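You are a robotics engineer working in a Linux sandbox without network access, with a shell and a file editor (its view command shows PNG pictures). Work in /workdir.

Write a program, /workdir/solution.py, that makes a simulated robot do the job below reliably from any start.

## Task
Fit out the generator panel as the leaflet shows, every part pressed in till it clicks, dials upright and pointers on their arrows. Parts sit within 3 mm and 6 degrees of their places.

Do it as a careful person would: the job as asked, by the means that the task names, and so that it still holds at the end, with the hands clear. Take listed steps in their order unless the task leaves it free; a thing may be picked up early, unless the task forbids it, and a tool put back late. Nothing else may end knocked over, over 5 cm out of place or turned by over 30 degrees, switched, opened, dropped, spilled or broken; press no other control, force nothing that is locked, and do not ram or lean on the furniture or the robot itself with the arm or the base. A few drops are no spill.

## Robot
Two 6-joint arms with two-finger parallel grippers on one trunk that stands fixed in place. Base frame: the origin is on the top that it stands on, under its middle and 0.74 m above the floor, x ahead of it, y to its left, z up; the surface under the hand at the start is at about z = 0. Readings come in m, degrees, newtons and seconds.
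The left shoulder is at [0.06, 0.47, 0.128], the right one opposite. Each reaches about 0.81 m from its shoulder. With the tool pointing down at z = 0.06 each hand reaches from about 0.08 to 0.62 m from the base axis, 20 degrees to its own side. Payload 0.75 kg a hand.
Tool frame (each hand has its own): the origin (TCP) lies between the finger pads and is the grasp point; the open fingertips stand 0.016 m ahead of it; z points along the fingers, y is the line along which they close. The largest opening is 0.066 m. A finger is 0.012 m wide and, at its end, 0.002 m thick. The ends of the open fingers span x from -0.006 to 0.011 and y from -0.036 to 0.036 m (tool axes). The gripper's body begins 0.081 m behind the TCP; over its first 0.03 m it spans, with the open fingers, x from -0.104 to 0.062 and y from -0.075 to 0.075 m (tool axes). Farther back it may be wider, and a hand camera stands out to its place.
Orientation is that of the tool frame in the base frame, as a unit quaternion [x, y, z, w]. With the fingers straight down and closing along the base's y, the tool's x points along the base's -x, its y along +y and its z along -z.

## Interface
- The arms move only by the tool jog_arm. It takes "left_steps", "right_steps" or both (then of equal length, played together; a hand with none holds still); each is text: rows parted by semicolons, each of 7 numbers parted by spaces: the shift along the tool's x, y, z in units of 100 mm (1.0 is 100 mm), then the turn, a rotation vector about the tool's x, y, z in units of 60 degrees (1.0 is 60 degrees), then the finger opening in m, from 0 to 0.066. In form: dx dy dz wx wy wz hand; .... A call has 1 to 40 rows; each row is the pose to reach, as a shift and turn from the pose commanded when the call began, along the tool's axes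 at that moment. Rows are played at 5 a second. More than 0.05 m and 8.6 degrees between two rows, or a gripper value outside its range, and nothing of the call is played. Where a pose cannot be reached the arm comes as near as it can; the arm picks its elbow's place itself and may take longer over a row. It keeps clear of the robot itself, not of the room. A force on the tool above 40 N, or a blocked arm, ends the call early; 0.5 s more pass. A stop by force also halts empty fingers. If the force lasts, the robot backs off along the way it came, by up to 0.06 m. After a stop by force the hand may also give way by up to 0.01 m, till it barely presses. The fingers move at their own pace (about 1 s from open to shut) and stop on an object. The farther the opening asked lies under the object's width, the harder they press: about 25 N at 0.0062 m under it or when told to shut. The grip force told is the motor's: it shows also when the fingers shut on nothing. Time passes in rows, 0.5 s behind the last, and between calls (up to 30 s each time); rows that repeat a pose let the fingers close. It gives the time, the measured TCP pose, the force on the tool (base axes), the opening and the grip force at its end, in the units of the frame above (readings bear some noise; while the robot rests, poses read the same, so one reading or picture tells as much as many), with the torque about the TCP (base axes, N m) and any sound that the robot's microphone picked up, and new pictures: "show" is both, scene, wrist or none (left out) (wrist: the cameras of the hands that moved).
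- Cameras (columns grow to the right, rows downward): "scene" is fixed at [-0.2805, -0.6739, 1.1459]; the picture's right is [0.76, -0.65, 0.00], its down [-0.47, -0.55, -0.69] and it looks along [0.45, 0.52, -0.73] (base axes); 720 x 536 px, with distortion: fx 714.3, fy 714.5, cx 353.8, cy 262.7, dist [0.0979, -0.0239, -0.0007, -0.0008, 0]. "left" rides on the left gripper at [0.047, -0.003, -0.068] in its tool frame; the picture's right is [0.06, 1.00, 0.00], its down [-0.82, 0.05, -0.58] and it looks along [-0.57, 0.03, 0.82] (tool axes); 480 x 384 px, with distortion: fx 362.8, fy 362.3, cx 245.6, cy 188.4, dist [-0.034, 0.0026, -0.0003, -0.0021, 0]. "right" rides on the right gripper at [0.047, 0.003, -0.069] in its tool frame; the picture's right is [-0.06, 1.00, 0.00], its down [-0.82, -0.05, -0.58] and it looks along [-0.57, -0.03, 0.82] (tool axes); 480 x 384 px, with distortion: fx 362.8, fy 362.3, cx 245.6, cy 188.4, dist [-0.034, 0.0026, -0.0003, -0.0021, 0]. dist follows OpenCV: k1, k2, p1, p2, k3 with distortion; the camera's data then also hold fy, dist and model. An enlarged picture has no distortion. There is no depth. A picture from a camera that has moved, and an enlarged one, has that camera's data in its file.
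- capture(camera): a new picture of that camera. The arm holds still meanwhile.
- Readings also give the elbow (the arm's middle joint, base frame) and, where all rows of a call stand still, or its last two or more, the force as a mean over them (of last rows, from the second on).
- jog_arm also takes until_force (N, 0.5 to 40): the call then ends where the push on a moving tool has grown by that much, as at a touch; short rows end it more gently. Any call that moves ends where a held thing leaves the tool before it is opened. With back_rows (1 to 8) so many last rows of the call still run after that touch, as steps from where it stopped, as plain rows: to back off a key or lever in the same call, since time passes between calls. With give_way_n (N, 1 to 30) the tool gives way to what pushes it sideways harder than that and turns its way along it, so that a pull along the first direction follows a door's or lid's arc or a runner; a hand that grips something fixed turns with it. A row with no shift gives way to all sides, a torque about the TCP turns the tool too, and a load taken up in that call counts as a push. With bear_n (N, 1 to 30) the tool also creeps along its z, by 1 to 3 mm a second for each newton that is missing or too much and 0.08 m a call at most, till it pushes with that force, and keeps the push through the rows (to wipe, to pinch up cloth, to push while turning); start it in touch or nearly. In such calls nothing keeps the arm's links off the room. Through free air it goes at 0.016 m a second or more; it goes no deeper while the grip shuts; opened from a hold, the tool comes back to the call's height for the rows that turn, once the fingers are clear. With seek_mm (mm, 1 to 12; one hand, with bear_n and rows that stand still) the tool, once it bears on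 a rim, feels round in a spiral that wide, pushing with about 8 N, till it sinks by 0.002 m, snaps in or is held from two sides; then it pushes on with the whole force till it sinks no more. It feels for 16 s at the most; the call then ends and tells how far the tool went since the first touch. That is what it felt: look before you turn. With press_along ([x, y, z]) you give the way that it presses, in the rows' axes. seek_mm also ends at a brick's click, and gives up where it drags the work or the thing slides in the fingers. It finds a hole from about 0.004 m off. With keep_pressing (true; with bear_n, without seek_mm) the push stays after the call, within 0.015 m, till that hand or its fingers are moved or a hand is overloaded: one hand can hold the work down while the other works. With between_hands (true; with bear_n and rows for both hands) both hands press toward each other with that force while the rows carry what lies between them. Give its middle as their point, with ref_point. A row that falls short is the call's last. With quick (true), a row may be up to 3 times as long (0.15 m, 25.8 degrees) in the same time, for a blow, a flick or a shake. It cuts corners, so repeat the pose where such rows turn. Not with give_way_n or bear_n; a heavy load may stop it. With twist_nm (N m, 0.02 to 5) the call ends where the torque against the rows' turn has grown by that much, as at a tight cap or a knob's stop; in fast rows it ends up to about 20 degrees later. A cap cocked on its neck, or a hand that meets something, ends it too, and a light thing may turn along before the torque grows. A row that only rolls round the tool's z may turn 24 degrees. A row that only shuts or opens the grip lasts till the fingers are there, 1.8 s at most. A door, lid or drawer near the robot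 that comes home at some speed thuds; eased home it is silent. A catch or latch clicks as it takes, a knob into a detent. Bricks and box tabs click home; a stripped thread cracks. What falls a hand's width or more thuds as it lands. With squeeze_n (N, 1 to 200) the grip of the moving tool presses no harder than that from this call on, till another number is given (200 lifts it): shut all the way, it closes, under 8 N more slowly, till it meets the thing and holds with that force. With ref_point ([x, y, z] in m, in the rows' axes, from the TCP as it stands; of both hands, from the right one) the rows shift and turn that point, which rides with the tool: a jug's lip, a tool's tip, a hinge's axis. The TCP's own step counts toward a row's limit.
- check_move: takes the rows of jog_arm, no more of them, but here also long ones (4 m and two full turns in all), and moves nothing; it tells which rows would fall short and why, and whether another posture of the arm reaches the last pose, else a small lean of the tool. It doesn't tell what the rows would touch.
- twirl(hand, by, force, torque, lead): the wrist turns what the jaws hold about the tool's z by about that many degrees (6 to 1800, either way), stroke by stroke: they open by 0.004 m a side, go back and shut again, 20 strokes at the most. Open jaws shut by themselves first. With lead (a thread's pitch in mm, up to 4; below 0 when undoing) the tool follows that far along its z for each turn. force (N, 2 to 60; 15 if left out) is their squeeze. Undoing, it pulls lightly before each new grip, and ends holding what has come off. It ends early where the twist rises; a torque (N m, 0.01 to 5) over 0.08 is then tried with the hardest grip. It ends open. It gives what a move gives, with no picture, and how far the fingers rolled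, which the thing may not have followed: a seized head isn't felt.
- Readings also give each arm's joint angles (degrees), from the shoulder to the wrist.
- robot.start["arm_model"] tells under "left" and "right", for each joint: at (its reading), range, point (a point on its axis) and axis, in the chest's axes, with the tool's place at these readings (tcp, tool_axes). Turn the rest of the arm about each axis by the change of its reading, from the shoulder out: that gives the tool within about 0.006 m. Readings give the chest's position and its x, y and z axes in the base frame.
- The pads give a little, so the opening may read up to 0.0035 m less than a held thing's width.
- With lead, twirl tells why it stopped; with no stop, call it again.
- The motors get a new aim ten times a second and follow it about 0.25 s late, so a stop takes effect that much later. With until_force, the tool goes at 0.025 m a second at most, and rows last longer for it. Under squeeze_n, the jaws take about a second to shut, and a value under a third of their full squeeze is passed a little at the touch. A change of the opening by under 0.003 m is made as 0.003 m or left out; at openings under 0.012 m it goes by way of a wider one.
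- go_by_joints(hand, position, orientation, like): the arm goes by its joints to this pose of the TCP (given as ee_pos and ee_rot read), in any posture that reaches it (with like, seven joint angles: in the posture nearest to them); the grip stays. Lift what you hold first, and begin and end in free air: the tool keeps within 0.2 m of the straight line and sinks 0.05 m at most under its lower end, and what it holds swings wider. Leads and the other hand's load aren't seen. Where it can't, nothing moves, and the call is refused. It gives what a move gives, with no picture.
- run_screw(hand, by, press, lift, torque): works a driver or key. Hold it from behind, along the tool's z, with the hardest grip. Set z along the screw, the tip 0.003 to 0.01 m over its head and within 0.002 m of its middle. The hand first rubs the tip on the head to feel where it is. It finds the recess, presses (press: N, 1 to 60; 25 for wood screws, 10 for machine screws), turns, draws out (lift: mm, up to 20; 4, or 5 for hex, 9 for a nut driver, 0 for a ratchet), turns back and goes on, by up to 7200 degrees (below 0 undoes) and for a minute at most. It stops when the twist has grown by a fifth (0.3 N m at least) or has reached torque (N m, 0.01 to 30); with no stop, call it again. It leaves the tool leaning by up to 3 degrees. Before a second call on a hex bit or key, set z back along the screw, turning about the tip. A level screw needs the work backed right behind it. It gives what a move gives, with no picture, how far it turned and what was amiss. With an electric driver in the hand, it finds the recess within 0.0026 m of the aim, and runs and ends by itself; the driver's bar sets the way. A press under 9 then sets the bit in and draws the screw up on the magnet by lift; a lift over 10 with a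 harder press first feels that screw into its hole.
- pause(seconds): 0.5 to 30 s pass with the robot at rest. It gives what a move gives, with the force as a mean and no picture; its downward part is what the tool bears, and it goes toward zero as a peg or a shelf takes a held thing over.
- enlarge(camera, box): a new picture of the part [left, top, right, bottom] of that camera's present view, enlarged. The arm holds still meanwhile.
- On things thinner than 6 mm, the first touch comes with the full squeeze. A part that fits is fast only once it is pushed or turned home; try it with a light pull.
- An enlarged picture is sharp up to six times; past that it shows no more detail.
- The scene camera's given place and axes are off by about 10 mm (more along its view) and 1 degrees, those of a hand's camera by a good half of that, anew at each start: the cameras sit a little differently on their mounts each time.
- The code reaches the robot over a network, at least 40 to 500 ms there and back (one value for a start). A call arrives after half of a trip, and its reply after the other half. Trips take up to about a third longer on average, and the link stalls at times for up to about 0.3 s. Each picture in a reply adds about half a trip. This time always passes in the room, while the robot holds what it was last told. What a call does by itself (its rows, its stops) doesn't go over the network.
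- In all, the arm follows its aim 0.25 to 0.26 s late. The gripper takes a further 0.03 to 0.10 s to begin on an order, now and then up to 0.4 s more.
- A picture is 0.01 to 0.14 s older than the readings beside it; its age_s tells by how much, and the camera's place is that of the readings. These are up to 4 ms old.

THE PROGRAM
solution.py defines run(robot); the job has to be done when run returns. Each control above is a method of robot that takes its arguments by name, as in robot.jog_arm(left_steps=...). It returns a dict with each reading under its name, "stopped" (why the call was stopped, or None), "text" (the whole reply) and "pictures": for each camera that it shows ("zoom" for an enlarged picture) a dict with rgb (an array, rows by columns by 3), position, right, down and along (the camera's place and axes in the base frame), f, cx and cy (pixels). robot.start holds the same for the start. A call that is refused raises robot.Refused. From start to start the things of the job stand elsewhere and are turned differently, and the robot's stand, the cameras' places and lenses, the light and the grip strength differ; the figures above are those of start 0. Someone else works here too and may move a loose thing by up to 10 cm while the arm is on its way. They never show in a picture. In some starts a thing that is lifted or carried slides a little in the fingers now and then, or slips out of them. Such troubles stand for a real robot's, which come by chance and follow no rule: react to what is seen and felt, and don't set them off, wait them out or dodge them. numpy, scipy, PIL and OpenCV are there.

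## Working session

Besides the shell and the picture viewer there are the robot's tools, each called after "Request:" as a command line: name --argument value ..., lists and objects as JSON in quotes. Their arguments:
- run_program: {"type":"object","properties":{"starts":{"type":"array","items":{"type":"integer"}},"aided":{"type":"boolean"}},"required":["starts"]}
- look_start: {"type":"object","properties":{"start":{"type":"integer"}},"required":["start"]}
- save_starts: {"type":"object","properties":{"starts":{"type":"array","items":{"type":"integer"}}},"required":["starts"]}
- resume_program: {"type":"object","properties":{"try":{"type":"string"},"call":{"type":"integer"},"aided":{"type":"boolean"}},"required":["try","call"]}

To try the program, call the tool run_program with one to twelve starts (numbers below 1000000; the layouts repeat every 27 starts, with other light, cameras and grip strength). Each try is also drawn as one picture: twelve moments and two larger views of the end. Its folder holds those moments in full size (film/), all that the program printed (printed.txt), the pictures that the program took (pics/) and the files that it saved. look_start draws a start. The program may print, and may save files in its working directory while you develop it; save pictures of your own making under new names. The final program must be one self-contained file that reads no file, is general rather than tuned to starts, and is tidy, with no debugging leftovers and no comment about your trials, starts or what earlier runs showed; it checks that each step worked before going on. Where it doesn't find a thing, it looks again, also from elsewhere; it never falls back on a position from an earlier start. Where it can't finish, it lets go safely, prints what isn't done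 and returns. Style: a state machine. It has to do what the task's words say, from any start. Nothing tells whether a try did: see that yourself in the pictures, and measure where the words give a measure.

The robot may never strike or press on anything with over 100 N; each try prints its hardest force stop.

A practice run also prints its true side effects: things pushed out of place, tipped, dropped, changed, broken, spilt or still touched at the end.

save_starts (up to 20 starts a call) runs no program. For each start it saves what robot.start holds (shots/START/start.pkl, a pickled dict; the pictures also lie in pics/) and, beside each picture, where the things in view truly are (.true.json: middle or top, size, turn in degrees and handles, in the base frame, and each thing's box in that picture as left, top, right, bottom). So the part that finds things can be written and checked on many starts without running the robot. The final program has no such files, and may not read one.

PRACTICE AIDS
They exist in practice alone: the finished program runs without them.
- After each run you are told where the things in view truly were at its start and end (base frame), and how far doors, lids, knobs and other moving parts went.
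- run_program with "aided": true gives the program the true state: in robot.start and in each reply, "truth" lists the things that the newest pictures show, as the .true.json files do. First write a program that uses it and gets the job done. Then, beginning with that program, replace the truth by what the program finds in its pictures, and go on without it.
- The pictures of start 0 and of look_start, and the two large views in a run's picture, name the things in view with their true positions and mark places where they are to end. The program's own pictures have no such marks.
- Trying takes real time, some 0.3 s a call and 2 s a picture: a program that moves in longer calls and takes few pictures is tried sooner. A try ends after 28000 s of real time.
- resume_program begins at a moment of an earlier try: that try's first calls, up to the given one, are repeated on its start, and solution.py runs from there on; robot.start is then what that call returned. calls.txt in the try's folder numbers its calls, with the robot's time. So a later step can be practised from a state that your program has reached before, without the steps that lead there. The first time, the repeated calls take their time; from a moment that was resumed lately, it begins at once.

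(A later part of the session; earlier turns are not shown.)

```bash
cd /workdir; ls; wc -l src/*
```

```text
dev
pics
runs
shots
solution.py
src
src_027
start0
v
   145 src/a_geometry.py
   193 src/b_shapes.py
   229 src/c_view.py
   332 src/d_parts.py
   159 src/e_room.py
   234 src/f_arm.py
   197 src/g_plan.py
   205 src/h_scene.py
   492 src/i_job.py
  2186 total
```

```bash
cd /workdir; cat src/i_job.py
```

```text
from h_scene import *  # build: drop


# ------------------------------------------------------------------- the job

MOST_TROUBLES, MOST_STATES = 14, 150
HOVER, DIP = 36 * MM, 7 * MM
PRESS_FORCES, MOST_PUSHES = np.array([12, 18]), 4
# For each try at entering a socket: the aim's offset along x and y, and how wide to stir, in mm.
ENTRIES = np.array([(0, 0, 2.5), (0, 0, 3.5), (1, 0, 4), (-.5, .9, 4), (-.5, -.9, 5)]) * MM


class Step:
    """One part to fit, and what has been tried for it."""

    def __init__(self, kind, place):
        self.kind, self.seat = kind, frame((*np.multiply(place, MM), kind.seat))
        self.troubles, self.states, self.pushes = 0, 0, 0
        self.last_place, self.search = None, None

    def __str__(self):
        x, y = self.seat[:2, 3] / MM
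        return f'the {self.kind.name} at ({x:.0f}, {y:.0f}) mm on the panel'


class Held:
    """A part in the fingers, and how it sits there."""

    def __init__(self, arm, kind, pose):
        """Measure the part that stood at this pose till the fingers just now shut on it."""
        self.arm, self.kind, self.spin = arm, kind, 0.
        view, tool = arm.look(), arm.tool
        middle, closing, axis = carry(pose, kind.middle)[0], tool[:3, 1], pose[:3, 2]
        along = closing * (closing @ axis)
        axes = aligned(pose[:3, :3], 2, unit(max(along, axis - along, key=length)))
        pose = frame(middle + closing * (closing @ (tool[:3, 3] - middle)) - axes @ kind.middle, axes)
        shift = view.best_shift(kind.solid, pose[None], (4, 10))[2]
        start = view.shifted(pose, carry(tool, PINCH)[0], shift)
        seen, _, share = view.fit(kind.solid, start, doubt((1.5, 1, 1), (.5, .5, 1)), (3, 3, 2, 2),
                                  tool[:3, :3], prior=pose)
        log('grip', 'share %.2f' % share, change_to(inverse(tool) @ seen, inverse(tool) @ pose) / doubt(1, 1), 'opening %.1f' % (arm.opening / MM))  # dev
        pose = seen if share > .35 else pose
        keep('grip', view, kind, pose)  # dev
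        self.imprint = Imprint(view, kind.solid, pose)
        self.settle(inverse(tool) @ pose)

    def settle(self, imprinted):
        self.imprinted = imprinted
        radius = np.hypot(self.kind.solid.radius, self.kind.middle[2])
        self.arm.load = np.c_[carry(imprinted, self.kind.middle), radius]

    @property
    def hold(self):
        """The part's pose in the tool frame."""
        return self.imprinted @ frame(axes=turn(2, self.spin))

    @property
    def pose(self):
        return self.arm.tool @ self.hold

    def is_gripped(self):
        return self.arm.opening > self.arm.grip + 2.5 * MM

    def follow(self, view):
        """Take in any slide. Tells whether it is still known how the part sits."""
        if not self.is_gripped():
            raise Trouble(f'the {self.kind.name} is no longer in the fingers')
        if len(self.imprint.marks[0]) < 24:
            return True
        imprinted, share = self.imprint.follow(view, self.arm.tool, self.imprinted, PINCH)
        log('hold', len(self.imprint.marks[0]), 'share %.2f' % share, change_to(imprinted, self.imprinted) / doubt(1, 1), 'opening %.1f' % (self.arm.opening / MM))  # dev
        keep('hold', view, self.kind, self.arm.tool @ imprinted)  # dev
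        if share > .5:
            self.settle(imprinted)
        return share > .5

    def read_face(self, view):
        """Take in which way the dial or the pointer points."""
        top = self.pose @ frame(2 * self.kind.middle)
        angle, likeness = self.kind.face.read(view, top, 1.5 * MM, ((180, 6), (4, .5)))
        log('face %.2f' % likeness, 'turned %.1f' % (angle / DEG))  # dev
        if likeness > .45:
            self.spin += self.kind.squared(angle)
        return likeness > .45


class Job:
    """The state machine. Each state is a method that returns the next state, or None at the end."""

    def __init__(self, robot):
        self.bench, self.refusal = Bench(robot), robot.Refused
        self.steps, self.undone, self.prepared = [Step(*entry) for entry in KIT], [], False
        self.part = None  # the sighting of the part in work, while it is at rest
        self.leg = None  # how it is grasped and where it goes
        self.held = None  # how it sits in the fingers
        self.seen = None  # the panel's pose as the hand over the socket last saw it
        self.clicks = 0  # how many clicks had been heard when this step began

    @property
    def step(self):
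        return self.steps[0]

    @property
    def arm(self):
        return self.bench.arm

    def run(self, state):
        while state:
            checkpoint(self, state)  # dev
            try:
                state = state()
            except (Trouble, self.refusal) as trouble:
                print(f'Trouble: {trouble}')
                if not self.steps:
                    break
                self.step.troubles += 1
                state = self.recover
            if state and self.steps:
                self.step.states += 1
                if self.step.troubles > MOST_TROUBLES or self.step.states > MOST_STATES:
                    state = self.give_up
        for step in self.undone + self.steps:
            print(f'Not done: {step}')

    # States

    def prepare(self):
        """Find the panel, learn the arms' errors on it, and survey the table."""
        bench, records = self.bench, []
        bench.find_panel()
        for side in SHOULDER:
            bench.calibrate(side, records)
        for _ in bench.sweep(bench.table_spots(), 2.5):
            pass
        bench.on_table = [part.middle[:2] for part in bench.parts() if part.score > SURE]
        self.prepared = True
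        return self.choose

    def choose(self):
        """Settle on the part for the leaflet's next step."""
        if not self.steps:
            return self.finish
        self.part = self.candidate(self.step.last_place)
        return self.examine if self.part else self.search

    def search(self):
        """Look for the part, first where it was last and then farther off."""
        step = self.step
        if step.search is None:
            step.search = self.bench.sweeps(step.last_place)
        for _ in step.search:
            if self.candidate(step.last_place):
                return self.choose
        step.search = None
        step.troubles += 3
        raise Trouble(f'the {step.kind.name} was not found')

    def examine(self):
        """Look at the part from close by, till two views agree on what it is and how it lies."""
        bench, step, earlier = self.bench, self.step, self.part
        views = bench.views(bench.room(), [earlier.middle], (.16, .2), (-5, 10, 25, 40))
        for view in itertools.islice(views, 4):
            bench.forget(earlier)
            found = bench.study(view, [earlier])[0]
            part = self.candidate(earlier.middle)
            if part not in found:
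                continue
            if part.agrees_with(earlier) and part.score + min(earlier.score, SURE) > 1.8 * SURE:
                self.part, step.last_place, step.search = part, part.middle, None
                seated = length(part.middle - self.socket_middle()) < 3 * MM
                return self.verify if seated else self.pick
            if length(part.middle - earlier.middle) > 40 * MM:
                break
            earlier = part
        bench.forget(earlier)
        if self.part.score > SURE:
            step.last_place = self.part.middle
        return self.choose

    def pick(self):
        """Grasp the part in the way that leads to its socket soonest, and lift it."""
        bench, part, kind = self.bench, self.part, self.step.kind
        room, whole = bench.room(without=part), bench.room()
        leg = self.leg = self.planner(room).first_leg(part.pose)
        log('leg', kind.name, (part.middle / MM).round(), round(part.pose[2, 2], 2), leg.side, 'lean %.0f' % (np.arctan2(leg.grasp[2, 0], -leg.grasp[2, 2]) / DEG), 'roll %.0f' % (np.arcsin(leg.grasp[2, 1]) / DEG), 'w %.0f+%.0f' % (leg.width / MM, leg.spare / MM), 'gap %.1f' % (room.clearance(leg.side, joints_for(leg.side, leg.grasp), min(.066, leg.width + leg.spare)) / MM), leg.landing.spot, leg.landing.axis)  # dev
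        bench.use(whole, leg.side)
        arm, closing = self.arm, leg.grasp[:3, 1]
        arm.grip = min(leg.width + leg.spare, WIDE_OPEN)
        back, camera_is_low = unit(UP - closing[2] * closing), leg.grasp[2, 0] < -.3
        hover = frame(HOVER * (unit(back - leg.grasp[:3, 2]) if camera_is_low else back)) @ leg.grasp
        bench.go(whole, self.above(room, hover))
        pose = self.confirm(arm.look(), part, camera_is_low)
        grasp = pose @ inverse(part.pose) @ leg.grasp
        arm.home_in(grasp, back, (24, 13, 5, 0))
        miss = change_to(grasp, arm.tool)[:3]
        log('at grasp', change_to(grasp, arm.tool) / doubt(1, 1))  # dev
        if length(miss) > 1.3 * MM:
            arm.glide(grasp, correction=.8)
            log('at grasp', change_to(grasp, arm.tool) / doubt(1, 1))  # dev
        arm.set_grip(leg.width - 8 * MM)
        if not -5 * MM < arm.opening - leg.width < 5 * MM:
            raise Trouble(f'the fingers shut to {arm.opening / MM:.0f} mm on the {kind.name}')
        bench.forget(part)
        self.held = Held(arm, kind, pose)
        arm.lift(HOVER + 10 * MM)
        self.held.follow(arm.look())
        return self.insert if leg.landing.spot is None else self.set_down

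    def set_down(self):
        """Put the held part on the table, to be taken again in a better way."""
        bench, arm, held = self.bench, self.arm, self.held
        room = bench.room()
        bench.go(room, self.above(room, raised(self.landing_pose(room), HOVER)))
        held.follow(arm.look())
        arm.home_in(self.landing_pose(room), UP, (20, 12))
        known = held.follow(arm.look())
        goal = self.landing_pose(room)
        for gap in (5, -1):
            arm.glide(raised(goal, gap * MM), correction=.8)
        log('at landing', change_to(goal, arm.tool) / doubt(1, 1), 'tilt %.1f' % (np.arccos(held.pose[2, 2]) / DEG))  # dev
        settles = held.pose[:3, 2] @ self.leg.landing.axis > np.cos(6 * DEG)
        axes = aligned(held.pose[:3, :3], 2, self.leg.landing.axis)
        place = carry(held.pose, held.kind.middle)[0] * (1, 1, 0)
        self.part = Sighting(held.kind, held.kind.resting(place, axes), SURE + .1)
        bench.sightings.append(self.part)
        self.step.last_place = self.part.middle
        self.let_go(FINGER_ROOM)
        return self.pick if known and settles and not self.step.troubles else self.examine

    def insert(self):
        """Line the held part up with its socket by sight, and let it in gently."""
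        bench, arm, step, kind = self.bench, self.arm, self.step, self.step.kind
        for looked_round in (False, True):
            room, self.seen = bench.room(), bench.panel.pose
            bench.go(room, self.above(room, self.socket_pose(kind.mouth + HOVER)))
            if self.align() or looked_round:
                break
            bench.relocate_panel()
        step.pushes = 0
        for *offset, radius in ENTRIES:
            arm.home_in(self.socket_pose(kind.mouth), UP, (20, 14))
            self.align()
            joints, margin = arm.solve(raised(self.socket_pose(kind.seat), 6 * MM))
            if margin < 0 or room.clearance(arm.side, joints, arm.opening) < -2 * MM:
                raise Trouble(f'the {kind.name} sits too far askew in the fingers')
            if self.enter(frame((*offset, 0)), radius):
                return self.press
            arm.lift(14 * MM)
        raise Trouble(f'the {kind.name} did not enter its socket')

    def press(self):
        """Turn the part, which is in its socket, the right way, and press it home."""
        arm, held, kind = self.arm, self.held, self.step.kind
        askew = bearing(held.pose[:3, 0] @ self.seen[:3, :3]) if kind.face else 0
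        log('askew %.1f' % (askew / DEG))  # dev
        goal = held.pose @ frame(axes=turn(2, -askew * (not kind.solid.square))) @ inverse(held.hold)
        rest = self.foot()[2] - kind.seat
        if not self.has_clicked():
            arm.glide(goal)
            arm.glide(raised(goal, -rest), SLOW / 2)
            log('lowered %.1f' % ((self.foot()[2] - kind.seat) / MM))  # dev
        if not self.has_clicked():
            arm.press(PRESS_FORCES)
        log('pressed', self.has_clicked(), 'short %.1f' % ((self.foot()[2] - kind.seat) / MM))  # dev
        self.step.last_place = self.socket_middle()
        self.let_go(TIGHT_ROOM + MM)
        return self.verify

    def verify(self):
        """See how the part stands in its socket, and go on only when it has clicked in."""
        bench, step, kind = self.bench, self.step, self.step.kind
        view = self.arm.look()
        pose, paint, share = self.measure_seat(view)
        offset = change_to(inverse(self.seen) @ pose, step.seat)
        log('verify', self.has_clicked(), 'paint %.2f share %.2f' % (paint, share), offset / doubt(1, 1))  # dev
        bench.forget(Sighting(kind, pose, 0))
        there = paint > .11
        straight = there and share > .65
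        worn_out = step.pushes == MOST_PUSHES
        if self.has_clicked() or straight and worn_out:
            if not self.has_clicked():
                print(f'No click was heard, but under the hardest push {step} looks home.')
            bench.panel.fit(kind.solid, step.seat)
            bench.loose.remove(kind)
            self.next_step()
            return self.choose
        if straight and kind.face and abs(offset[5]) > 4 * DEG:
            self.part = Sighting(kind, pose, SURE)
            return self.pick
        toppled = not straight and any(
            part.kind is kind and part.score > SURE and part.middle[2] > PANEL_TOP
            for part in bench.study(view)[0])
        if there and not toppled and not worn_out:
            return self.push
        raise Trouble(f'the {kind.name} is not home in its socket')

    def push(self):
        """Press the part home with the shut fingers."""
        bench, arm, step = self.bench, self.arm, self.step
        room, top = bench.room(), carry(self.seen @ step.seat, 2 * step.kind.middle)[0]
        headings = bearing(-arm.tool[:3, 0]) + HEADINGS[:, None]
        axes = tool_axes(headings, np.arange(-30, 31, 5) * DEG).reshape(-1, 3, 3)
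        tools = frame(top - axes @ (PINCH + TIP * UP), axes)
        costs = (awkwardness(room, arm, raised(tools, 8 * MM), 0) + 30 * (1 + axes[:, 2, 2])
                 + arm.effort(arm.solve(tools)[0]))
        goal = tools[costs.argmin()]
        bench.go(room, self.above(room, raised(goal, HOVER)))
        arm.set_grip(0)
        arm.home_in(goal, UP, (20, 12, 6, 2, -1))
        arm.press(PRESS_FORCES + 4 * step.pushes, 1.5 * MM * step.pushes)
        step.pushes += 1
        log('pushed', self.has_clicked(), change_to(goal, arm.tool) / doubt(1, 1))  # dev
        arm.lift(HOVER)
        arm.set_grip(min(step.kind.width + FINGER_ROOM, WIDE_OPEN))
        return self.verify

    def recover(self):
        """Get the hand empty and clear, so that the step can begin again."""
        bench, arm, step = self.bench, self.arm, self.step
        if not self.prepared:
            return self.prepare
        if self.held and self.has_clicked():
            self.let_go(TIGHT_ROOM + MM)
            return self.verify
        if self.held and self.held.is_gripped():
            arm.lift(24 * MM)
            landing = self.planner(bench.room()).refuge(arm.side, arm.tool, self.held.hold)
            self.leg = self.leg._replace(landing=landing)
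            return self.set_down
        dropped, self.held, arm.load = self.held, None, NO_LOAD
        arm.set_grip(max(arm.grip, arm.opening + 6 * MM))
        if dropped:
            step.last_place, step.search = arm.tool[:3, 3] * (1, 1, 0), None
            arm.grip = min(step.kind.width + FINGER_ROOM, WIDE_OPEN)
        arm.lift(np.clip(.13 - arm.tool[2, 3], 0, HOVER))
        if dropped and length((step.last_place - self.socket_middle())[:2]) < 25 * MM:
            return self.verify
        return self.choose

    def give_up(self):
        """Leave this step, and any that would cover it, undone."""
        failed = self.next_step()
        covering = [step for step in self.steps
                    if length(step.seat[:2, 3] - failed.seat[:2, 3]) < MM]
        self.undone += [failed] + covering
        self.steps = [step for step in self.steps if step not in covering]
        if self.held:
            outline = carry(self.held.pose, failed.kind.solid.rims[0])
            drop = min(self.bench.room().gap(outline).min(), outline[:, 2].min())
            self.arm.glide(raised(self.arm.tool, -drop))
            self.let_go(TIGHT_ROOM)
        return self.choose if self.prepared else None

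    def finish(self):
        self.arm.grip = WIDE_OPEN
        self.bench.park(self.bench.room())
        if not self.undone:
            print('All parts are in.')

    # Helpers

    def has_clicked(self):
        return self.bench.clicks > self.clicks

    def next_step(self):
        self.clicks = self.bench.clicks
        return self.steps.pop(0)

    def socket_middle(self):
        """Where the middle of the part in work is when it is home."""
        return carry(self.bench.panel.pose @ self.step.seat, self.step.kind.middle)[0]

    def foot(self):
        """Where the held part's foot is, in the panel's frame."""
        return (inverse(self.seen) @ self.held.pose)[:3, 3]

    def candidate(self, near):
        """The most likely part of the kind in work; of several good ones, the nearest."""
        parts = [part for part in self.bench.parts() if part.kind is self.step.kind]
        return max(parts, default=None, key=lambda part: part.score + (
            0 if near is None else np.exp(-length((part.middle - near)[:2]) / .06)))

    def planner(self, room):
        """A planner whose choices vary the more, the more has gone wrong in this step."""
        bench, step = self.bench, self.step
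        return Planner(bench.arms, room, step.kind, bench.panel, bench.panel.pose @ step.seat,
                       bench.free_spots(room, step.kind),
                       lambda count: bench.dice.random(count) * (.1 + step.troubles))

    def above(self, room, tool):
        """The joint angles for the pose, or for the nearest free one over it."""
        arm, rises = self.arm, np.array([0, 10, 20, 35, -10]) * MM
        joints, margins = arm.solve(frame(rises[:, None] * UP) @ tool)
        good = (margins > 0) & (room.clearance(arm.side, joints, arm.grip, arm.load) > 3 * MM)
        return joints[good.argmax()]

    def let_go(self, spare):
        self.arm.set_grip(self.leg.width + spare)
        self.held, self.arm.load = None, NO_LOAD
        self.arm.lift(HOVER + 10 * MM)

    def confirm(self, view, part, camera_is_low):
        """The part's pose as seen from just over it."""
        kind, pivot = part.kind, carry(part.pose, part.kind.pinch)[0]
        turns = kind.solid.square or rest_of(part.pose) == LYING
        angles = np.arange(-9, 10, 3) * DEG if turns else [0]
        swung = frame(pivot, turn(2, angles)) @ frame(-pivot) @ part.pose
        _, pose, shift = view.best_shift(kind.solid, swung, 11)
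        pose, _, share = view.fit(kind.solid, view.shifted(pose, pivot, shift),
                                  doubt((2, 2, .6), (.1, .1, 4 if turns else .1)), (4, 3, 2, 2),
                                  prior=part.pose)
        paint = Finder(view, self.arm.table, self.bench.panel).paint_score(kind, pose)
        log('confirm', 'share %.2f paint %.2f' % (share, paint), change_to(pose, part.pose) / doubt(1, 1))  # dev
        keep('confirm', view, kind, pose)  # dev
        if share < .4 or paint < (.08 if camera_is_low else .18):
            raise Trouble(f'the {kind.name} does not show where it was')
        return pose

    def landing_pose(self, room):
        """The tool's pose that rests the held part on its spot, as squarely as there is room for."""
        arm, landing, hold = self.arm, self.leg.landing, self.held.hold
        askew = swing(landing.axes @ hold[:3, 2], landing.axis)
        for share in (1, .8, .6, .3, 0):
            axes = Rotation.from_rotvec(share * askew).as_matrix() @ landing.axes
            tool = frame(landing.spot - axes @ PINCH, axes)
            tips = carry(tool, FINGER_BALLS[:5, :3])[:, 2].min() - 2 * MM
            lowest = carry(tool @ hold, self.held.kind.solid.rims[0])[:, 2].min()
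            tool = raised(tool, -min(lowest, tips))
            joints, margin = arm.solve(tool)
            if margin > 0 and room.clearance(arm.side, joints, self.leg.width + FINGER_ROOM) > 0:
                break
        return tool

    def socket_pose(self, height):
        """The tool's pose that has the held part's foot so high over its place on the panel."""
        hold = self.held.hold
        axes = aligned(self.seen[:3, :3].T @ self.leg.landing.axes @ hold[:3, :3], 2, UP)
        place = np.r_[self.step.seat[:2, 3], height]
        return self.seen @ frame(place, np.eye(3) if self.step.kind.face else axes) @ inverse(hold)

    def align(self, strict=True):
        """Measure the held part and the panel in one picture. Tells whether the panel showed."""
        view, held, kind = self.arm.look(), self.held, self.step.kind
        known = held.follow(view) and (kind.face is None or held.read_face(view))
        if strict and not known:
            raise Trouble(f'the {kind.name} does not show as it should in the fingers')
        view.cover(carry(held.pose, kind.solid.rims[0]), 3)
        pose, _, share = view.fit(self.bench.panel, self.seen, doubt(2, .5), WIDE_SEARCH)
        log('panel', 'share %.2f' % share, change_to(pose, self.seen) / doubt(1, 1))  # dev
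        keep('panel', view, self.bench.panel, pose)  # dev
        if share > .5:
            self.seen = pose
        return share > .5

    def enter(self, offset, radius):
        """Lower the part into its socket, stirring if it sticks. Tells whether it went in."""
        arm, kind = self.arm, self.step.kind
        mouth = offset @ self.socket_pose(kind.mouth)
        for gap in (8, 4, 1.5):
            arm.glide(raised(mouth, gap * MM), correction=.8)
        miss = change_to(raised(mouth, 1.5 * MM), arm.tool)
        log('at mouth', miss / doubt(1, 1))  # dev
        if length(miss[:2]) > 3 * MM:
            return False
        arm.glide(raised(mouth, -DIP), SLOW / 3, correction=.5)
        log('dipped %.1f' % ((kind.mouth - self.foot()[2]) / MM), change_to(raised(mouth, -DIP), arm.tool) / doubt(1, 1))  # dev
        if self.foot()[2] > kind.mouth - DIP + 2 * MM:
            arm.stir(raised(mouth, -DIP), radius)
            log('sought %.1f' % ((kind.mouth - self.foot()[2]) / MM))  # dev
        self.align(strict=False)
        off, upright = self.foot() - self.step.seat[:3, 3], self.held.pose[:3, 2] @ self.seen[:3, 2]
        log('entered %.1f' % ((kind.mouth - self.foot()[2]) / MM), off / MM, 'tilt %.1f' % (np.arccos(upright) / DEG))  # dev
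        return self.has_clicked() or (self.foot()[2] < kind.mouth - .6 * DIP
                                      and length(off[:2]) < 3 * MM and upright > np.cos(5 * DEG))

    def measure_seat(self, view):
        """The pose of the part in its socket, and how well its paints and its edges show there."""
        panel, step, kind = self.bench.panel, self.step, self.step.kind
        finder, clear = Finder(view, self.arm.table, panel), view.clear.copy()
        view.cover(carry(panel.pose @ step.seat, kind.solid.rims[0]), 8)
        pose, _, share = view.fit(panel, panel.pose, doubt(2, .5), WIDE_SEARCH)
        self.seen, view.clear = pose if share > .5 else panel.pose, clear
        pose, _, share = view.fit(kind.solid, self.seen @ step.seat, doubt((1, 1, 1.5), 1))
        if kind.face:
            pose = kind.oriented(view, pose, ((180, 6), (4, .5)))[0]
        keep('seat', view, kind, pose)  # dev
        return pose, finder.paint_score(kind, pose), share


def run(robot):
    job = Job(robot)
    job.run(job.prepare)
```

```bash
cd /workdir; cat src/f_arm.py src/h_scene.py
```

```text
from e_room import *  # build: drop


# ---------------------------------------------------------------------- arms

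WIDE_OPEN = 66 * MM
FAST, SLOW = .22, .05
MOST_TRIM = doubt(10, 3)

# The joints' lag behind their aims: a fixed part and a part for each metre of reach.
SAG = np.array([[0, .22, -.25, 0, -.07, 0], [0, -3.1, 0, 0, 0, 0]]) * DEG
FRICTION = np.array([[.12, .35, .3, .15, .18, .12], [0, 1.4, 0, 0, 0, 0]]) * DEG
STIFFNESS = np.array([200, 300, 450, 35, 50, 25])  # N m for each radian

# The joints' errors: an offset at the middle posture and a slope from there.
ERROR_DOUBT = np.array([[1.2, .6, .4, 2.5, 1.5, 1.5], [.3, .3, .3, .5, .5, .3]]) * DEG
MIDDLE = np.array([0, 10, 90, 0, 80, 0]) * DEG


def slack(side, read, way):
    """How far the aims must lead the joints, for their sag and their friction along the way."""
    reach = length((links(side, read)[2] - SHOULDER[side])[..., :2])[..., None]
    return SAG[0] + SAG[1] * reach + way * (FRICTION[0] + FRICTION[1] * reach)


class Arm:
    """One arm with its camera.

    Poses and joints are true ones, but for three in the motors' terms: `read` is what they
    tell, `wanted` what they should tell, and `aim` what they were told.
    """

    def __init__(self, robot, side):
        self.robot, self.side, self.grip, self.load = robot, side, WIDE_OPEN, NO_LOAD
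        self.errors, self.clicks, self.table = np.zeros_like(ERROR_DOUBT), 0, None
        self.note(robot.start)
        self.told_mount = (inverse(links(side, self.read)[0])
                           @ camera_pose(robot.start['pictures'][side]))
        self.mount, self.mounted, self.blank = self.told_mount, False, None
        self.relax()

    def note(self, reply):
        tool = frame(reply[self.side + '_ee_pos'],
                     Rotation.from_quat(reply[self.side + '_ee_rot']).as_matrix())
        self.read, self.opening = joints_for(self.side, tool), reply[self.side + '_opening']
        self.reply = reply
        heard = reply['text'].partition('heard:')[2].partition('\n')[0]
        self.clicks += 'snap' in heard or 'click' in heard

    def relax(self):
        """Aim at where the arm is, which also ends any push."""
        self.wanted, self.way, self.trim = self.read, np.zeros(6), np.zeros(6)
        self.aim = np.clip(self.read + slack(self.side, self.read, self.way), *LIMITS[self.side])
        pose = links(self.side, self.aim)[0]
        self.note(self.robot.go_by_joints(
            hand=self.side, position=pose[:3, 3].tolist(), like=self.reply[self.side + '_joint angles'],
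            orientation=Rotation.from_matrix(pose[:3, :3]).as_quat().tolist()))

    def true(self, read, errors=None):
        """The joints' true angles at these readings."""
        offset, slope = self.errors if errors is None else errors
        return read + offset + slope * (read - MIDDLE)

    def reading(self, joints):
        return (joints - self.errors[0] + self.errors[1] * MIDDLE) / (1 + self.errors[1])

    def solve(self, tools):
        """Joint angles for tool poses, and the angle by which they keep within their limits."""
        joints = joints_for(self.side, tools)
        read, (least, most) = self.reading(joints), LIMITS[self.side]
        return joints, np.minimum(np.minimum(read - least, most - read).min(-1),
                                  MOST_FOLD - read[..., 2] - read[..., 4])

    @property
    def joints(self):
        return self.true(self.read)

    @property
    def tool(self):
        return links(self.side, self.joints)[0]

    def play(self, aims, **options):
        """Send the arm through these aims, one to a row."""
        while len(aims):
            poses = inverse(links(self.side, self.aim)[0]) @ links(self.side, aims[:40])[0]
            turns = Rotation.from_matrix(poses[:, :3, :3]).as_rotvec()
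            count = min(len(poses), 1 + np.argmax(np.r_[length(turns) > 110 * DEG, True]))
            table = np.c_[poses[:, :3, 3] / .1, turns / (60 * DEG), np.full(len(poses), self.grip)]
            rows = ';'.join(' '.join(f'{x:.6f}' for x in row) for row in table[:count])
            self.note(self.robot.jog_arm(**{self.side + '_steps': rows}, **options))
            self.aim, aims = aims[count - 1], aims[count:]
            halt = self.reply['stopped'] or 'out of reach' in self.reply['text'] and 'out of reach'
            if halt and 'bear_n' not in options:
                self.relax()
                raise Trouble(f'the {self.side} arm was halted: {halt}')

    def follow(self, path, speed=FAST, correction=None):
        """Go through these joint angles; with a correction, make up that share of the last miss."""
        path = densely([self.wanted, *self.reading(np.array(path))], .2 * DEG)
        ways = np.array(list(itertools.accumulate(
            np.diff(path, axis=0), lambda way, step: np.clip(way + step / (.15 * DEG), -1, 1),
            initial=self.way)))
        miss = change_to(*links(self.side, np.array([self.wanted, self.read]))[0])
        trim = np.zeros(6) if correction is None else np.clip(self.trim + correction * miss, -MOST_TRIM, MOST_TRIM)
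        leading = links(self.side, path + slack(self.side, path, ways))[0]
        aims = joints_for(self.side, nudged(leading, np.linspace(self.trim, trim, len(path))))
        aims = np.clip(aims, *LIMITS[self.side])
        aims[0], self.wanted, self.way, self.trim = self.aim, path[-1], ways[-1], trim
        tools, aimed = links(self.side, path)[0], links(self.side, aims)[0]
        steps, jumps = change_to(tools[1:], tools[:-1]), change_to(aimed[1:], aimed[:-1])
        effort = np.maximum.reduce([length(steps[:, :3]) * 5 / speed, length(jumps[:, :3]) * 5 / FAST,
                                    length(jumps[:, 3:]) / (7 * DEG),
                                    np.abs(np.diff(aims, axis=0)).max(1) / (8 * DEG)])
        clock = np.r_[0, np.cumsum(effort + 1e-9)]
        shares = np.r_[.4, .8, np.ones(max(0, int(clock[-1] - 1.4))), .8, .4] if clock[-1] > 1 else np.r_[.7, .3]
        ticks = np.cumsum(shares) / shares.sum() * clock[-1]
        self.play(np.stack([np.interp(ticks, clock, column) for column in aims.T], 1))

    def glide(self, goal, speed=SLOW, correction=0.):
        """Take the tool straight to the pose."""
        start = links(self.side, self.true(self.wanted))[0]
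        change = change_to(goal, start)
        self.follow(joints_for(self.side, nudged(start, np.linspace(0, change, 9)[1:])), speed, correction)

    def home_in(self, goal, back, gaps):
        """Come up to the pose in steps, from so far along `back`, each making up the last miss."""
        for count, gap in enumerate(gaps):
            self.glide(frame(gap * MM * back) @ goal, correction=.8 if count else 0)

    def lift(self, height):
        """Go straight up."""
        start = links(self.side, self.true(self.wanted))[0]
        self.glide(raised(start, min(height, 12 * MM)))
        if height > 12 * MM:
            self.glide(raised(start, height), 2 * SLOW)

    def set_grip(self, opening):
        self.grip = float(np.clip(opening, 0, WIDE_OPEN))
        self.play(self.aim[None])

    def stir(self, goal, radius):
        """Circle slowly round the pose."""
        self.follow(joints_for(self.side, frame(spiral(radius, 48)) @ goal), SLOW / 4)

    def press(self, forces, sway=0.):
        """Push straight down with one force after the other till it clicks, then ease off.

        The soft joints give way sideways as well as upward, so they are driven aslant.
        """
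        places = links(self.side, self.joints + 1e-4 * np.eye(7, 6))[0][:, :3, 3]
        levers = places[:6] - places[6]
        way = unit(-(levers[:, 2] / STIFFNESS) @ levers)
        way = unit(np.r_[way[:2], min(way[2], -1.4 * length(way[:2]))])
        along = way @ links(self.side, self.aim + self.joints - self.read)[0][:3, :3]
        shifts = np.vstack([np.zeros((5, 3)), spiral(sway, 16 if sway else 4)])
        aims, clicks = joints_for(self.side, frame(shifts) @ links(self.side, self.aim)[0]), self.clicks
        before = self.tool  # dev
        for force in forces:
            self.play(aims, bear_n=-force * way[2], press_along=along.tolist())
            log('bear', force, way, 'drift', change_to(self.tool, before) / doubt(1, 1), self.reply[self.side + '_ft_force'])  # dev
            if self.clicks > clicks or self.reply['stopped']:
                break
        self.relax()

    def picture(self):
        """An undistorted picture, and the joints' readings that go with it."""
        picture = self.robot.enlarge(camera=self.side, box=[0, 0, 480, 384])['pictures']['zoom']
        self.read = joints_for(self.side, camera_pose(picture) @ inverse(self.told_mount))
        return picture

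    def look(self):
        """A view without the fingers. The first ones also show how the camera sits on the hand."""
        picture = self.picture()
        if not self.mounted:
            pose, _, share = find_fingers(View(picture, self.told_mount), self.opening)
            log('fingers', self.side, share, change_to(pose, np.eye(4)) / doubt(1, 1))  # dev
            if share > .7:
                self.mount, self.mounted = inverse(pose) @ self.told_mount, True
        view = View(picture, self.tool @ self.mount)
        for hull in Fingers(self.opening).hulls:
            view.cover(carry(self.tool, hull), 3)
        if self.blank is None:
            self.blank = View(picture, self.mount)
            self.blank.clear = cv2.erode(view.clear, disc(41), borderValue=0)
        return view

    def hide_load(self, view):
        """Leave out of the view what the held part may hide."""
        for ball in self.load:
            view.cover(carry(self.tool, ball[:3] + ball[3] * OUTLOOKS))

    def would_see(self, camera, spots):
        """Which spots a camera at this pose would see from high enough, clear of the fingers."""
        seen = [self.blank.sees(self.blank.project(carry(self.mount @ inverse(camera), spots + rise * UP)))
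                for rise in (0, 30 * MM)]
        return seen[0] & seen[1] & (unit(camera[:3, 3] - spots)[:, 2] > np.cos(40 * DEG))

    def viewpoints(self, room, targets, distance, leans, heading=0.):
        """Free postures from which the camera faces one of the targets, with the camera's poses."""
        headings = heading + np.arange(0, 360, 30)[:, None] * DEG
        axes = tool_axes(headings, np.array(leans) * DEG).reshape(-1, 3, 3)
        ahead = self.mount[:3, 3] + distance * unit(self.mount[:3, 2] - .1 * self.mount[:3, 1])
        tools = frame(np.asarray(targets)[:, None] - axes @ ahead, axes).reshape(-1, 4, 4)
        joints, margins = self.solve(tools)
        joints, tools = joints[margins > 2 * DEG], tools[margins > 2 * DEG]
        free = room.clearance(self.side, joints, WIDE_OPEN, self.load) > 22 * MM
        return joints[free], tools[free] @ self.mount

    def effort(self, joints):
        """Roughly the seconds that it takes to get to these postures."""
        return np.abs(joints - self.joints).max(-1) / (35 * DEG) + 1


def calibrate(arms, sightings, panel_pose):
    """Find the joints' errors and the panel's pose that explain all sightings of the panel."""
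    def unpack(x):
        pose = nudged(panel_pose, np.r_[x[:2], 0, 0, 0, x[2]])
        return pose, dict(zip(arms, x[3:].reshape(len(arms), *ERROR_DOUBT.shape) * ERROR_DOUBT))

    def misfit(x):
        pose, errors = unpack(x)
        terms = [x[:3] / (.03, .03, .1), x[3:]]
        for side, read, seen, weight in sightings:
            arm = arms[side]
            camera = links(side, arm.true(read, errors[side]))[0] @ arm.mount
            term = weight @ change_to(camera @ seen, pose)
            terms.append(term / (1 + term @ term / 25) ** .25)
        return np.concatenate(terms)

    first = np.r_[0, 0, 0, np.ravel([arm.errors / ERROR_DOUBT for arm in arms.values()])]
    pose, errors = unpack(least_squares(misfit, first, x_scale='jac').x)
    for side, arm in arms.items():
        arm.errors = errors[side]
    return pose
from g_plan import *  # build: drop


# ------------------------------------------------------- knowing the work top

PANEL_AREA = np.array([.3, .14, PANEL_TOP])


class Bench:
    """The two arms and all that their cameras have found. One arm is out, the other parked."""

    def __init__(self, robot):
        self.arms = {side: Arm(robot, side) for side in SHOULDER}
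        self.arm, self.dice = self.arms['right'], np.random.default_rng(0)
        self.panel, self.clutter = Panel(), Clutter()
        self.loose, self.sightings, self.on_table = [kind for kind, _ in KIT], [], []

    @property
    def clicks(self):
        return sum(arm.clicks for arm in self.arms.values())

    def parts(self):
        """Where the loose parts most likely are."""
        return share_out(self.sightings, self.loose)

    def forget(self, part):
        self.sightings = [other for other in self.sightings if not other.overlaps(part)]

    def room(self, without=None):
        heights = self.clutter.heights()
        if self.panel.pose is not None:
            for points in [carry(self.panel.pose, self.panel.corners)] + self.panel.bodies():
                stamp(heights, points)
        parts = self.parts()
        strays = [stray for stray in self.sightings if not any(stray.overlaps(part, 15 * MM) for part in parts)]
        for part in parts + strays:
            if not (without and part.overlaps(without)):
                stamp(heights, part.outline)
        return Room(heights)

    def free_spots(self, room, kind):
        """Places with room for the part, between things that are known to stand on the table."""
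        known = [shoulder[:2] for shoulder in SHOULDER.values()] + self.on_table
        hull = cv2.convexHull(np.float32(known))
        spots = PLACES[::12, ::12].reshape(-1, 3).astype(float)
        spots = spots[room.gap(spots) > kind.solid.radius + 22 * MM]
        return spots[[cv2.pointPolygonTest(hull, spot[:2].tolist(), True) > .02 for spot in spots]]

    def go(self, room, joints):
        self.arm.follow(route(room, self.arm, joints)[1:])

    def park(self, room):
        home = frame(SHOULDER[self.arm.side] + (.2, 0, .11), tool_axes(0.))
        self.go(room, joints_for(self.arm.side, home))

    def use(self, room, side):
        if side != self.arm.side:
            self.park(room)
            self.arm = self.arms[side]

    def views(self, room, targets, distances, leans, sides=SHOULDER):
        """Pictures of the targets, each from another direction than those before."""
        options = [(side, joints, camera) for side in sides for distance in distances
                   for joints, camera in zip(*self.arms[side].viewpoints(
                       room, targets, distance, leans, self.dice.random()))]
        if not options:
            return
        sides, joints, cameras = map(np.array, zip(*options))
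        toward = unit(cameras[:, :3, 3] - np.mean(targets, 0))
        sight = room.gap(np.mean(targets, 0) + np.c_[[.035, .05, .07, .1]] * toward[:, None]).min(1)
        costs = np.abs(np.arccos(toward[:, 2]) / DEG - 20) / 6 + 8 * np.exp(-sight / (12 * MM))
        while True:
            efforts = np.where(sides == self.arm.side, self.arm.effort(joints), 8)
            best = np.argmin(costs + efforts)
            self.use(room, str(sides[best]))
            if not len(self.arm.load):
                self.arm.grip = WIDE_OPEN
            self.go(room, joints[best])
            costs = costs + 20 * np.exp(-length(toward - toward[best]) / .3)
            yield self.arm.look()

    def find_panel(self):
        """Look over the middle of the table till the panel is found."""
        room, targets = self.room(), PANEL_AREA + lattice(np.full(2, .05), .05).reshape(-1, 3)
        for view in itertools.islice(self.views(room, targets, (.4,), (15, 25, 35), ['left']), 5):
            pose = match_panel(view, self.panel, frame(PANEL_AREA), .22, np.arange(0, 360, 5) * DEG)
            pose, _, share = view.fit(self.panel, pose, doubt((20, 20, 15), (3, 3, 5)), (10, 7, 5, 4, 3, 2, 2))
            log('overview', share, pose[:3, 3] / MM)  # dev
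            if share > .6:
                self.panel.pose = frame(view.meet(view.project(pose[:3, 3]), PANEL_TOP),
                                        turn(2, bearing(pose[:3, 0])))
                return
        raise Trouble('the panel was not found')

    def relocate_panel(self):
        """Look whether the panel has been moved, and if so where to."""
        panel, targets = self.panel, [self.panel.pose[:3, 3]]
        views = self.views(self.room(), targets, (.26, .32), (0, 15, 30), [self.arm.side])
        for view in itertools.islice(views, 4):
            self.arm.hide_load(view)
            pose = match_panel(view, panel, panel.pose, .13, np.arange(-45, 46, 3) * DEG)
            pose, _, share = view.fit(panel, pose, doubt((15, 15, 3), (1, 1, 3)), WIDE_SEARCH)
            log('relocate', 'share %.2f' % share, change_to(pose, panel.pose) / doubt(1, 1))  # dev
            if share > .6:
                pose = frame(view.meet(view.project(pose[:3, 3]), PANEL_TOP),
                             turn(2, bearing(pose[:3, 0])))
                if length(carry(pose, panel.corners) - carry(panel.pose, panel.corners)).max() > 3 * MM:
                    panel.pose = pose
                return
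        raise Trouble('the panel was not found again')

    def calibrate(self, side, records):
        """Learn the arm's errors, and the table's colour, from views of the panel."""
        room, arm, used, colours = self.room(), self.arms[side], [], []
        self.use(room, side)
        targets = carry(self.panel.pose, lattice(np.array([.07, .03]), .035).reshape(-1, 3)[::2])
        around = PLACES[::4, ::4].reshape(-1, 3)
        around = around[self.panel.covers(around, .09) & ~self.panel.covers(around, .04)]
        for _ in range(10):
            joints, cameras = map(np.concatenate, zip(*(
                arm.viewpoints(room, targets, distance, (-15, 0, 15, 30))
                for distance in ((.2, .24, .29) if used else (.27, .32)))))
            novelty = np.min([length((joints - other) * (2, 1.5, 1, 1.5, 1, .5)) for other in used] or [0], 0)
            used.append(joints[np.argmax(3 * novelty - (3 if used else 15) * cameras[:, 2, 2] - arm.effort(joints) / 2)])
            self.go(room, used[-1])
            view = arm.look()
            pose = match_panel(view, self.panel, self.panel.pose, .07, np.arange(-6, 7, 2) * DEG)
            pose, information, share = view.fit(self.panel, pose, doubt(15, 3), WIDE_SEARCH)
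            log('calibrate', side, 'share %.2f' % share, change_to(pose, self.panel.pose) / doubt(1, 1))  # dev
            if share > .6:
                spread = inverse(information) + np.diag(doubt(.3, .15) ** 2)
                records.append((side, arm.read, inverse(view.pose) @ pose, np.linalg.cholesky(inverse(spread)).T))
                self.panel.pose = calibrate(self.arms, records, self.panel.pose)
                pixels = view.project(around)
                colours.append(sample(view.rgb, pixels[view.sees(pixels)]))
            if len(colours) == 6:
                arm.table = np.median(np.vstack(colours), 0)
                return
        raise Trouble(f'the {side} hand did not get enough clear views of the panel')

    def study(self, view, expected=()):
        """Take in the parts and the bare table that the view shows."""
        finder = Finder(view, self.arm.table, self.panel)
        fitted = [carry(self.panel.pose, pose[:3, 3])[0] for _, pose in self.panel.fitted]
        found = [part for part in finder.find(dict.fromkeys(self.loose), [*self.sightings, *expected])
                 if all(length((part.middle - place)[:2]) > 10 * MM for place in fitted)
                 and (part.score > SURE or part.middle[2] < PANEL_TOP)]
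        for old in self.sightings:
            again = max((new.score for new in found if new.kind is old.kind and new.overlaps(old)), default=0)
            old.score *= 0 if again > .75 * old.score else 1 if again else finder.doubt_of(old)
        self.sightings = best_of(found + [old for old in self.sightings if old.score > LIKELY])
        bare = finder.bare * (1 - view.hull(self.panel.box()))
        margin = disc(2 * int(9 * MM * view.focal / view.eye[2]) + 1)
        for part in set(found) & set(self.parts()):
            bare |= cv2.dilate(view.hull(part.outline), margin)
        self.clutter.carve(view, bare, finder.likeness[..., PAINT_NUMBER['white']] > 100)
        self.clutter.upper_bound[self.panel.covers(PLACES, 22 * MM)] = 0
        log('study', self.arm.side, [(p.kind.name, round(float(p.score), 2), round(float(p.pose[2, 2]), 1)) for p in found if p in self.parts()])  # dev
        return found, bare

    def table_spots(self):
        """Places all over the table, as far as the arms reach."""
        spots = PLACES[56:330:12, 160:540:12].reshape(-1, 3).astype(float)
        near = np.min([length((spots - at)[:, :2]) for at in SHOULDER.values()], 0) < .67
        return spots[near & (mounts()[cells(spots)] == 0) & ~self.panel.covers(spots, 10 * MM)]

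    def sweeps(self, centre):
        """Sweeps of ever wider circles round the place, on the table and on the panel."""
        top = carry(self.panel.pose, lattice(PANEL_HALF - 15 * MM, .03).reshape(-1, 3))
        spots = np.vstack([self.table_spots(), top])
        away = np.zeros(len(spots)) if centre is None else length((spots - centre)[:, :2])
        for inner, outer in ((0, .13), (.13, .28), (.28, np.inf)):
            ring = spots[(away >= inner) & (away < outer)]
            if len(ring):
                yield from self.sweep(ring, 1)

    def sweep(self, spots, least):
        """Study view after view till fewer than `least` of the spots remain to be had in one.

        A spot is done once it has shown as bare, or has been in view from two directions.
        """
        room, options, spots = self.room(), [], spots.astype(np.float32)
        targets = PLACES[70:340:28, 170:540:28].reshape(-1, 3) + (*self.dice.uniform(-.03, .03, 2), 0)
        targets = targets[length(targets[:, None] - spots).min(1) < .1]
        for side, arm in self.arms.items():
            joints, cameras = arm.viewpoints(room, targets, .3, (-15, 0, 18, 35), self.dice.random())
            options += [(side, *option, arm.would_see(option[1], spots)) for option in zip(joints, cameras)]
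        sides, joints, cameras, covered = map(np.array, zip(*options))
        needs = np.ones(len(spots))
        while True:
            gains = covered @ needs
            efforts = np.where(sides == self.arm.side, self.arm.effort(joints), 10)
            best = np.argmax(gains * (gains >= least) / (efforts + 4))
            if gains[best] < least:
                return
            self.use(room, str(sides[best]))
            self.arm.grip = WIDE_OPEN
            self.go(room, joints[best])
            view = self.arm.look()
            bare = self.study(view)[1]
            done = covered[best].copy()
            needs[done] = np.maximum(needs[done] - .5, 0) * (sample(bare, view.project(spots[done])) == 0)
            covered[np.ix_(length(cameras[:, :3, 3] - view.eye) < .12, done)] = False
            covered[best] = False
            yield
```

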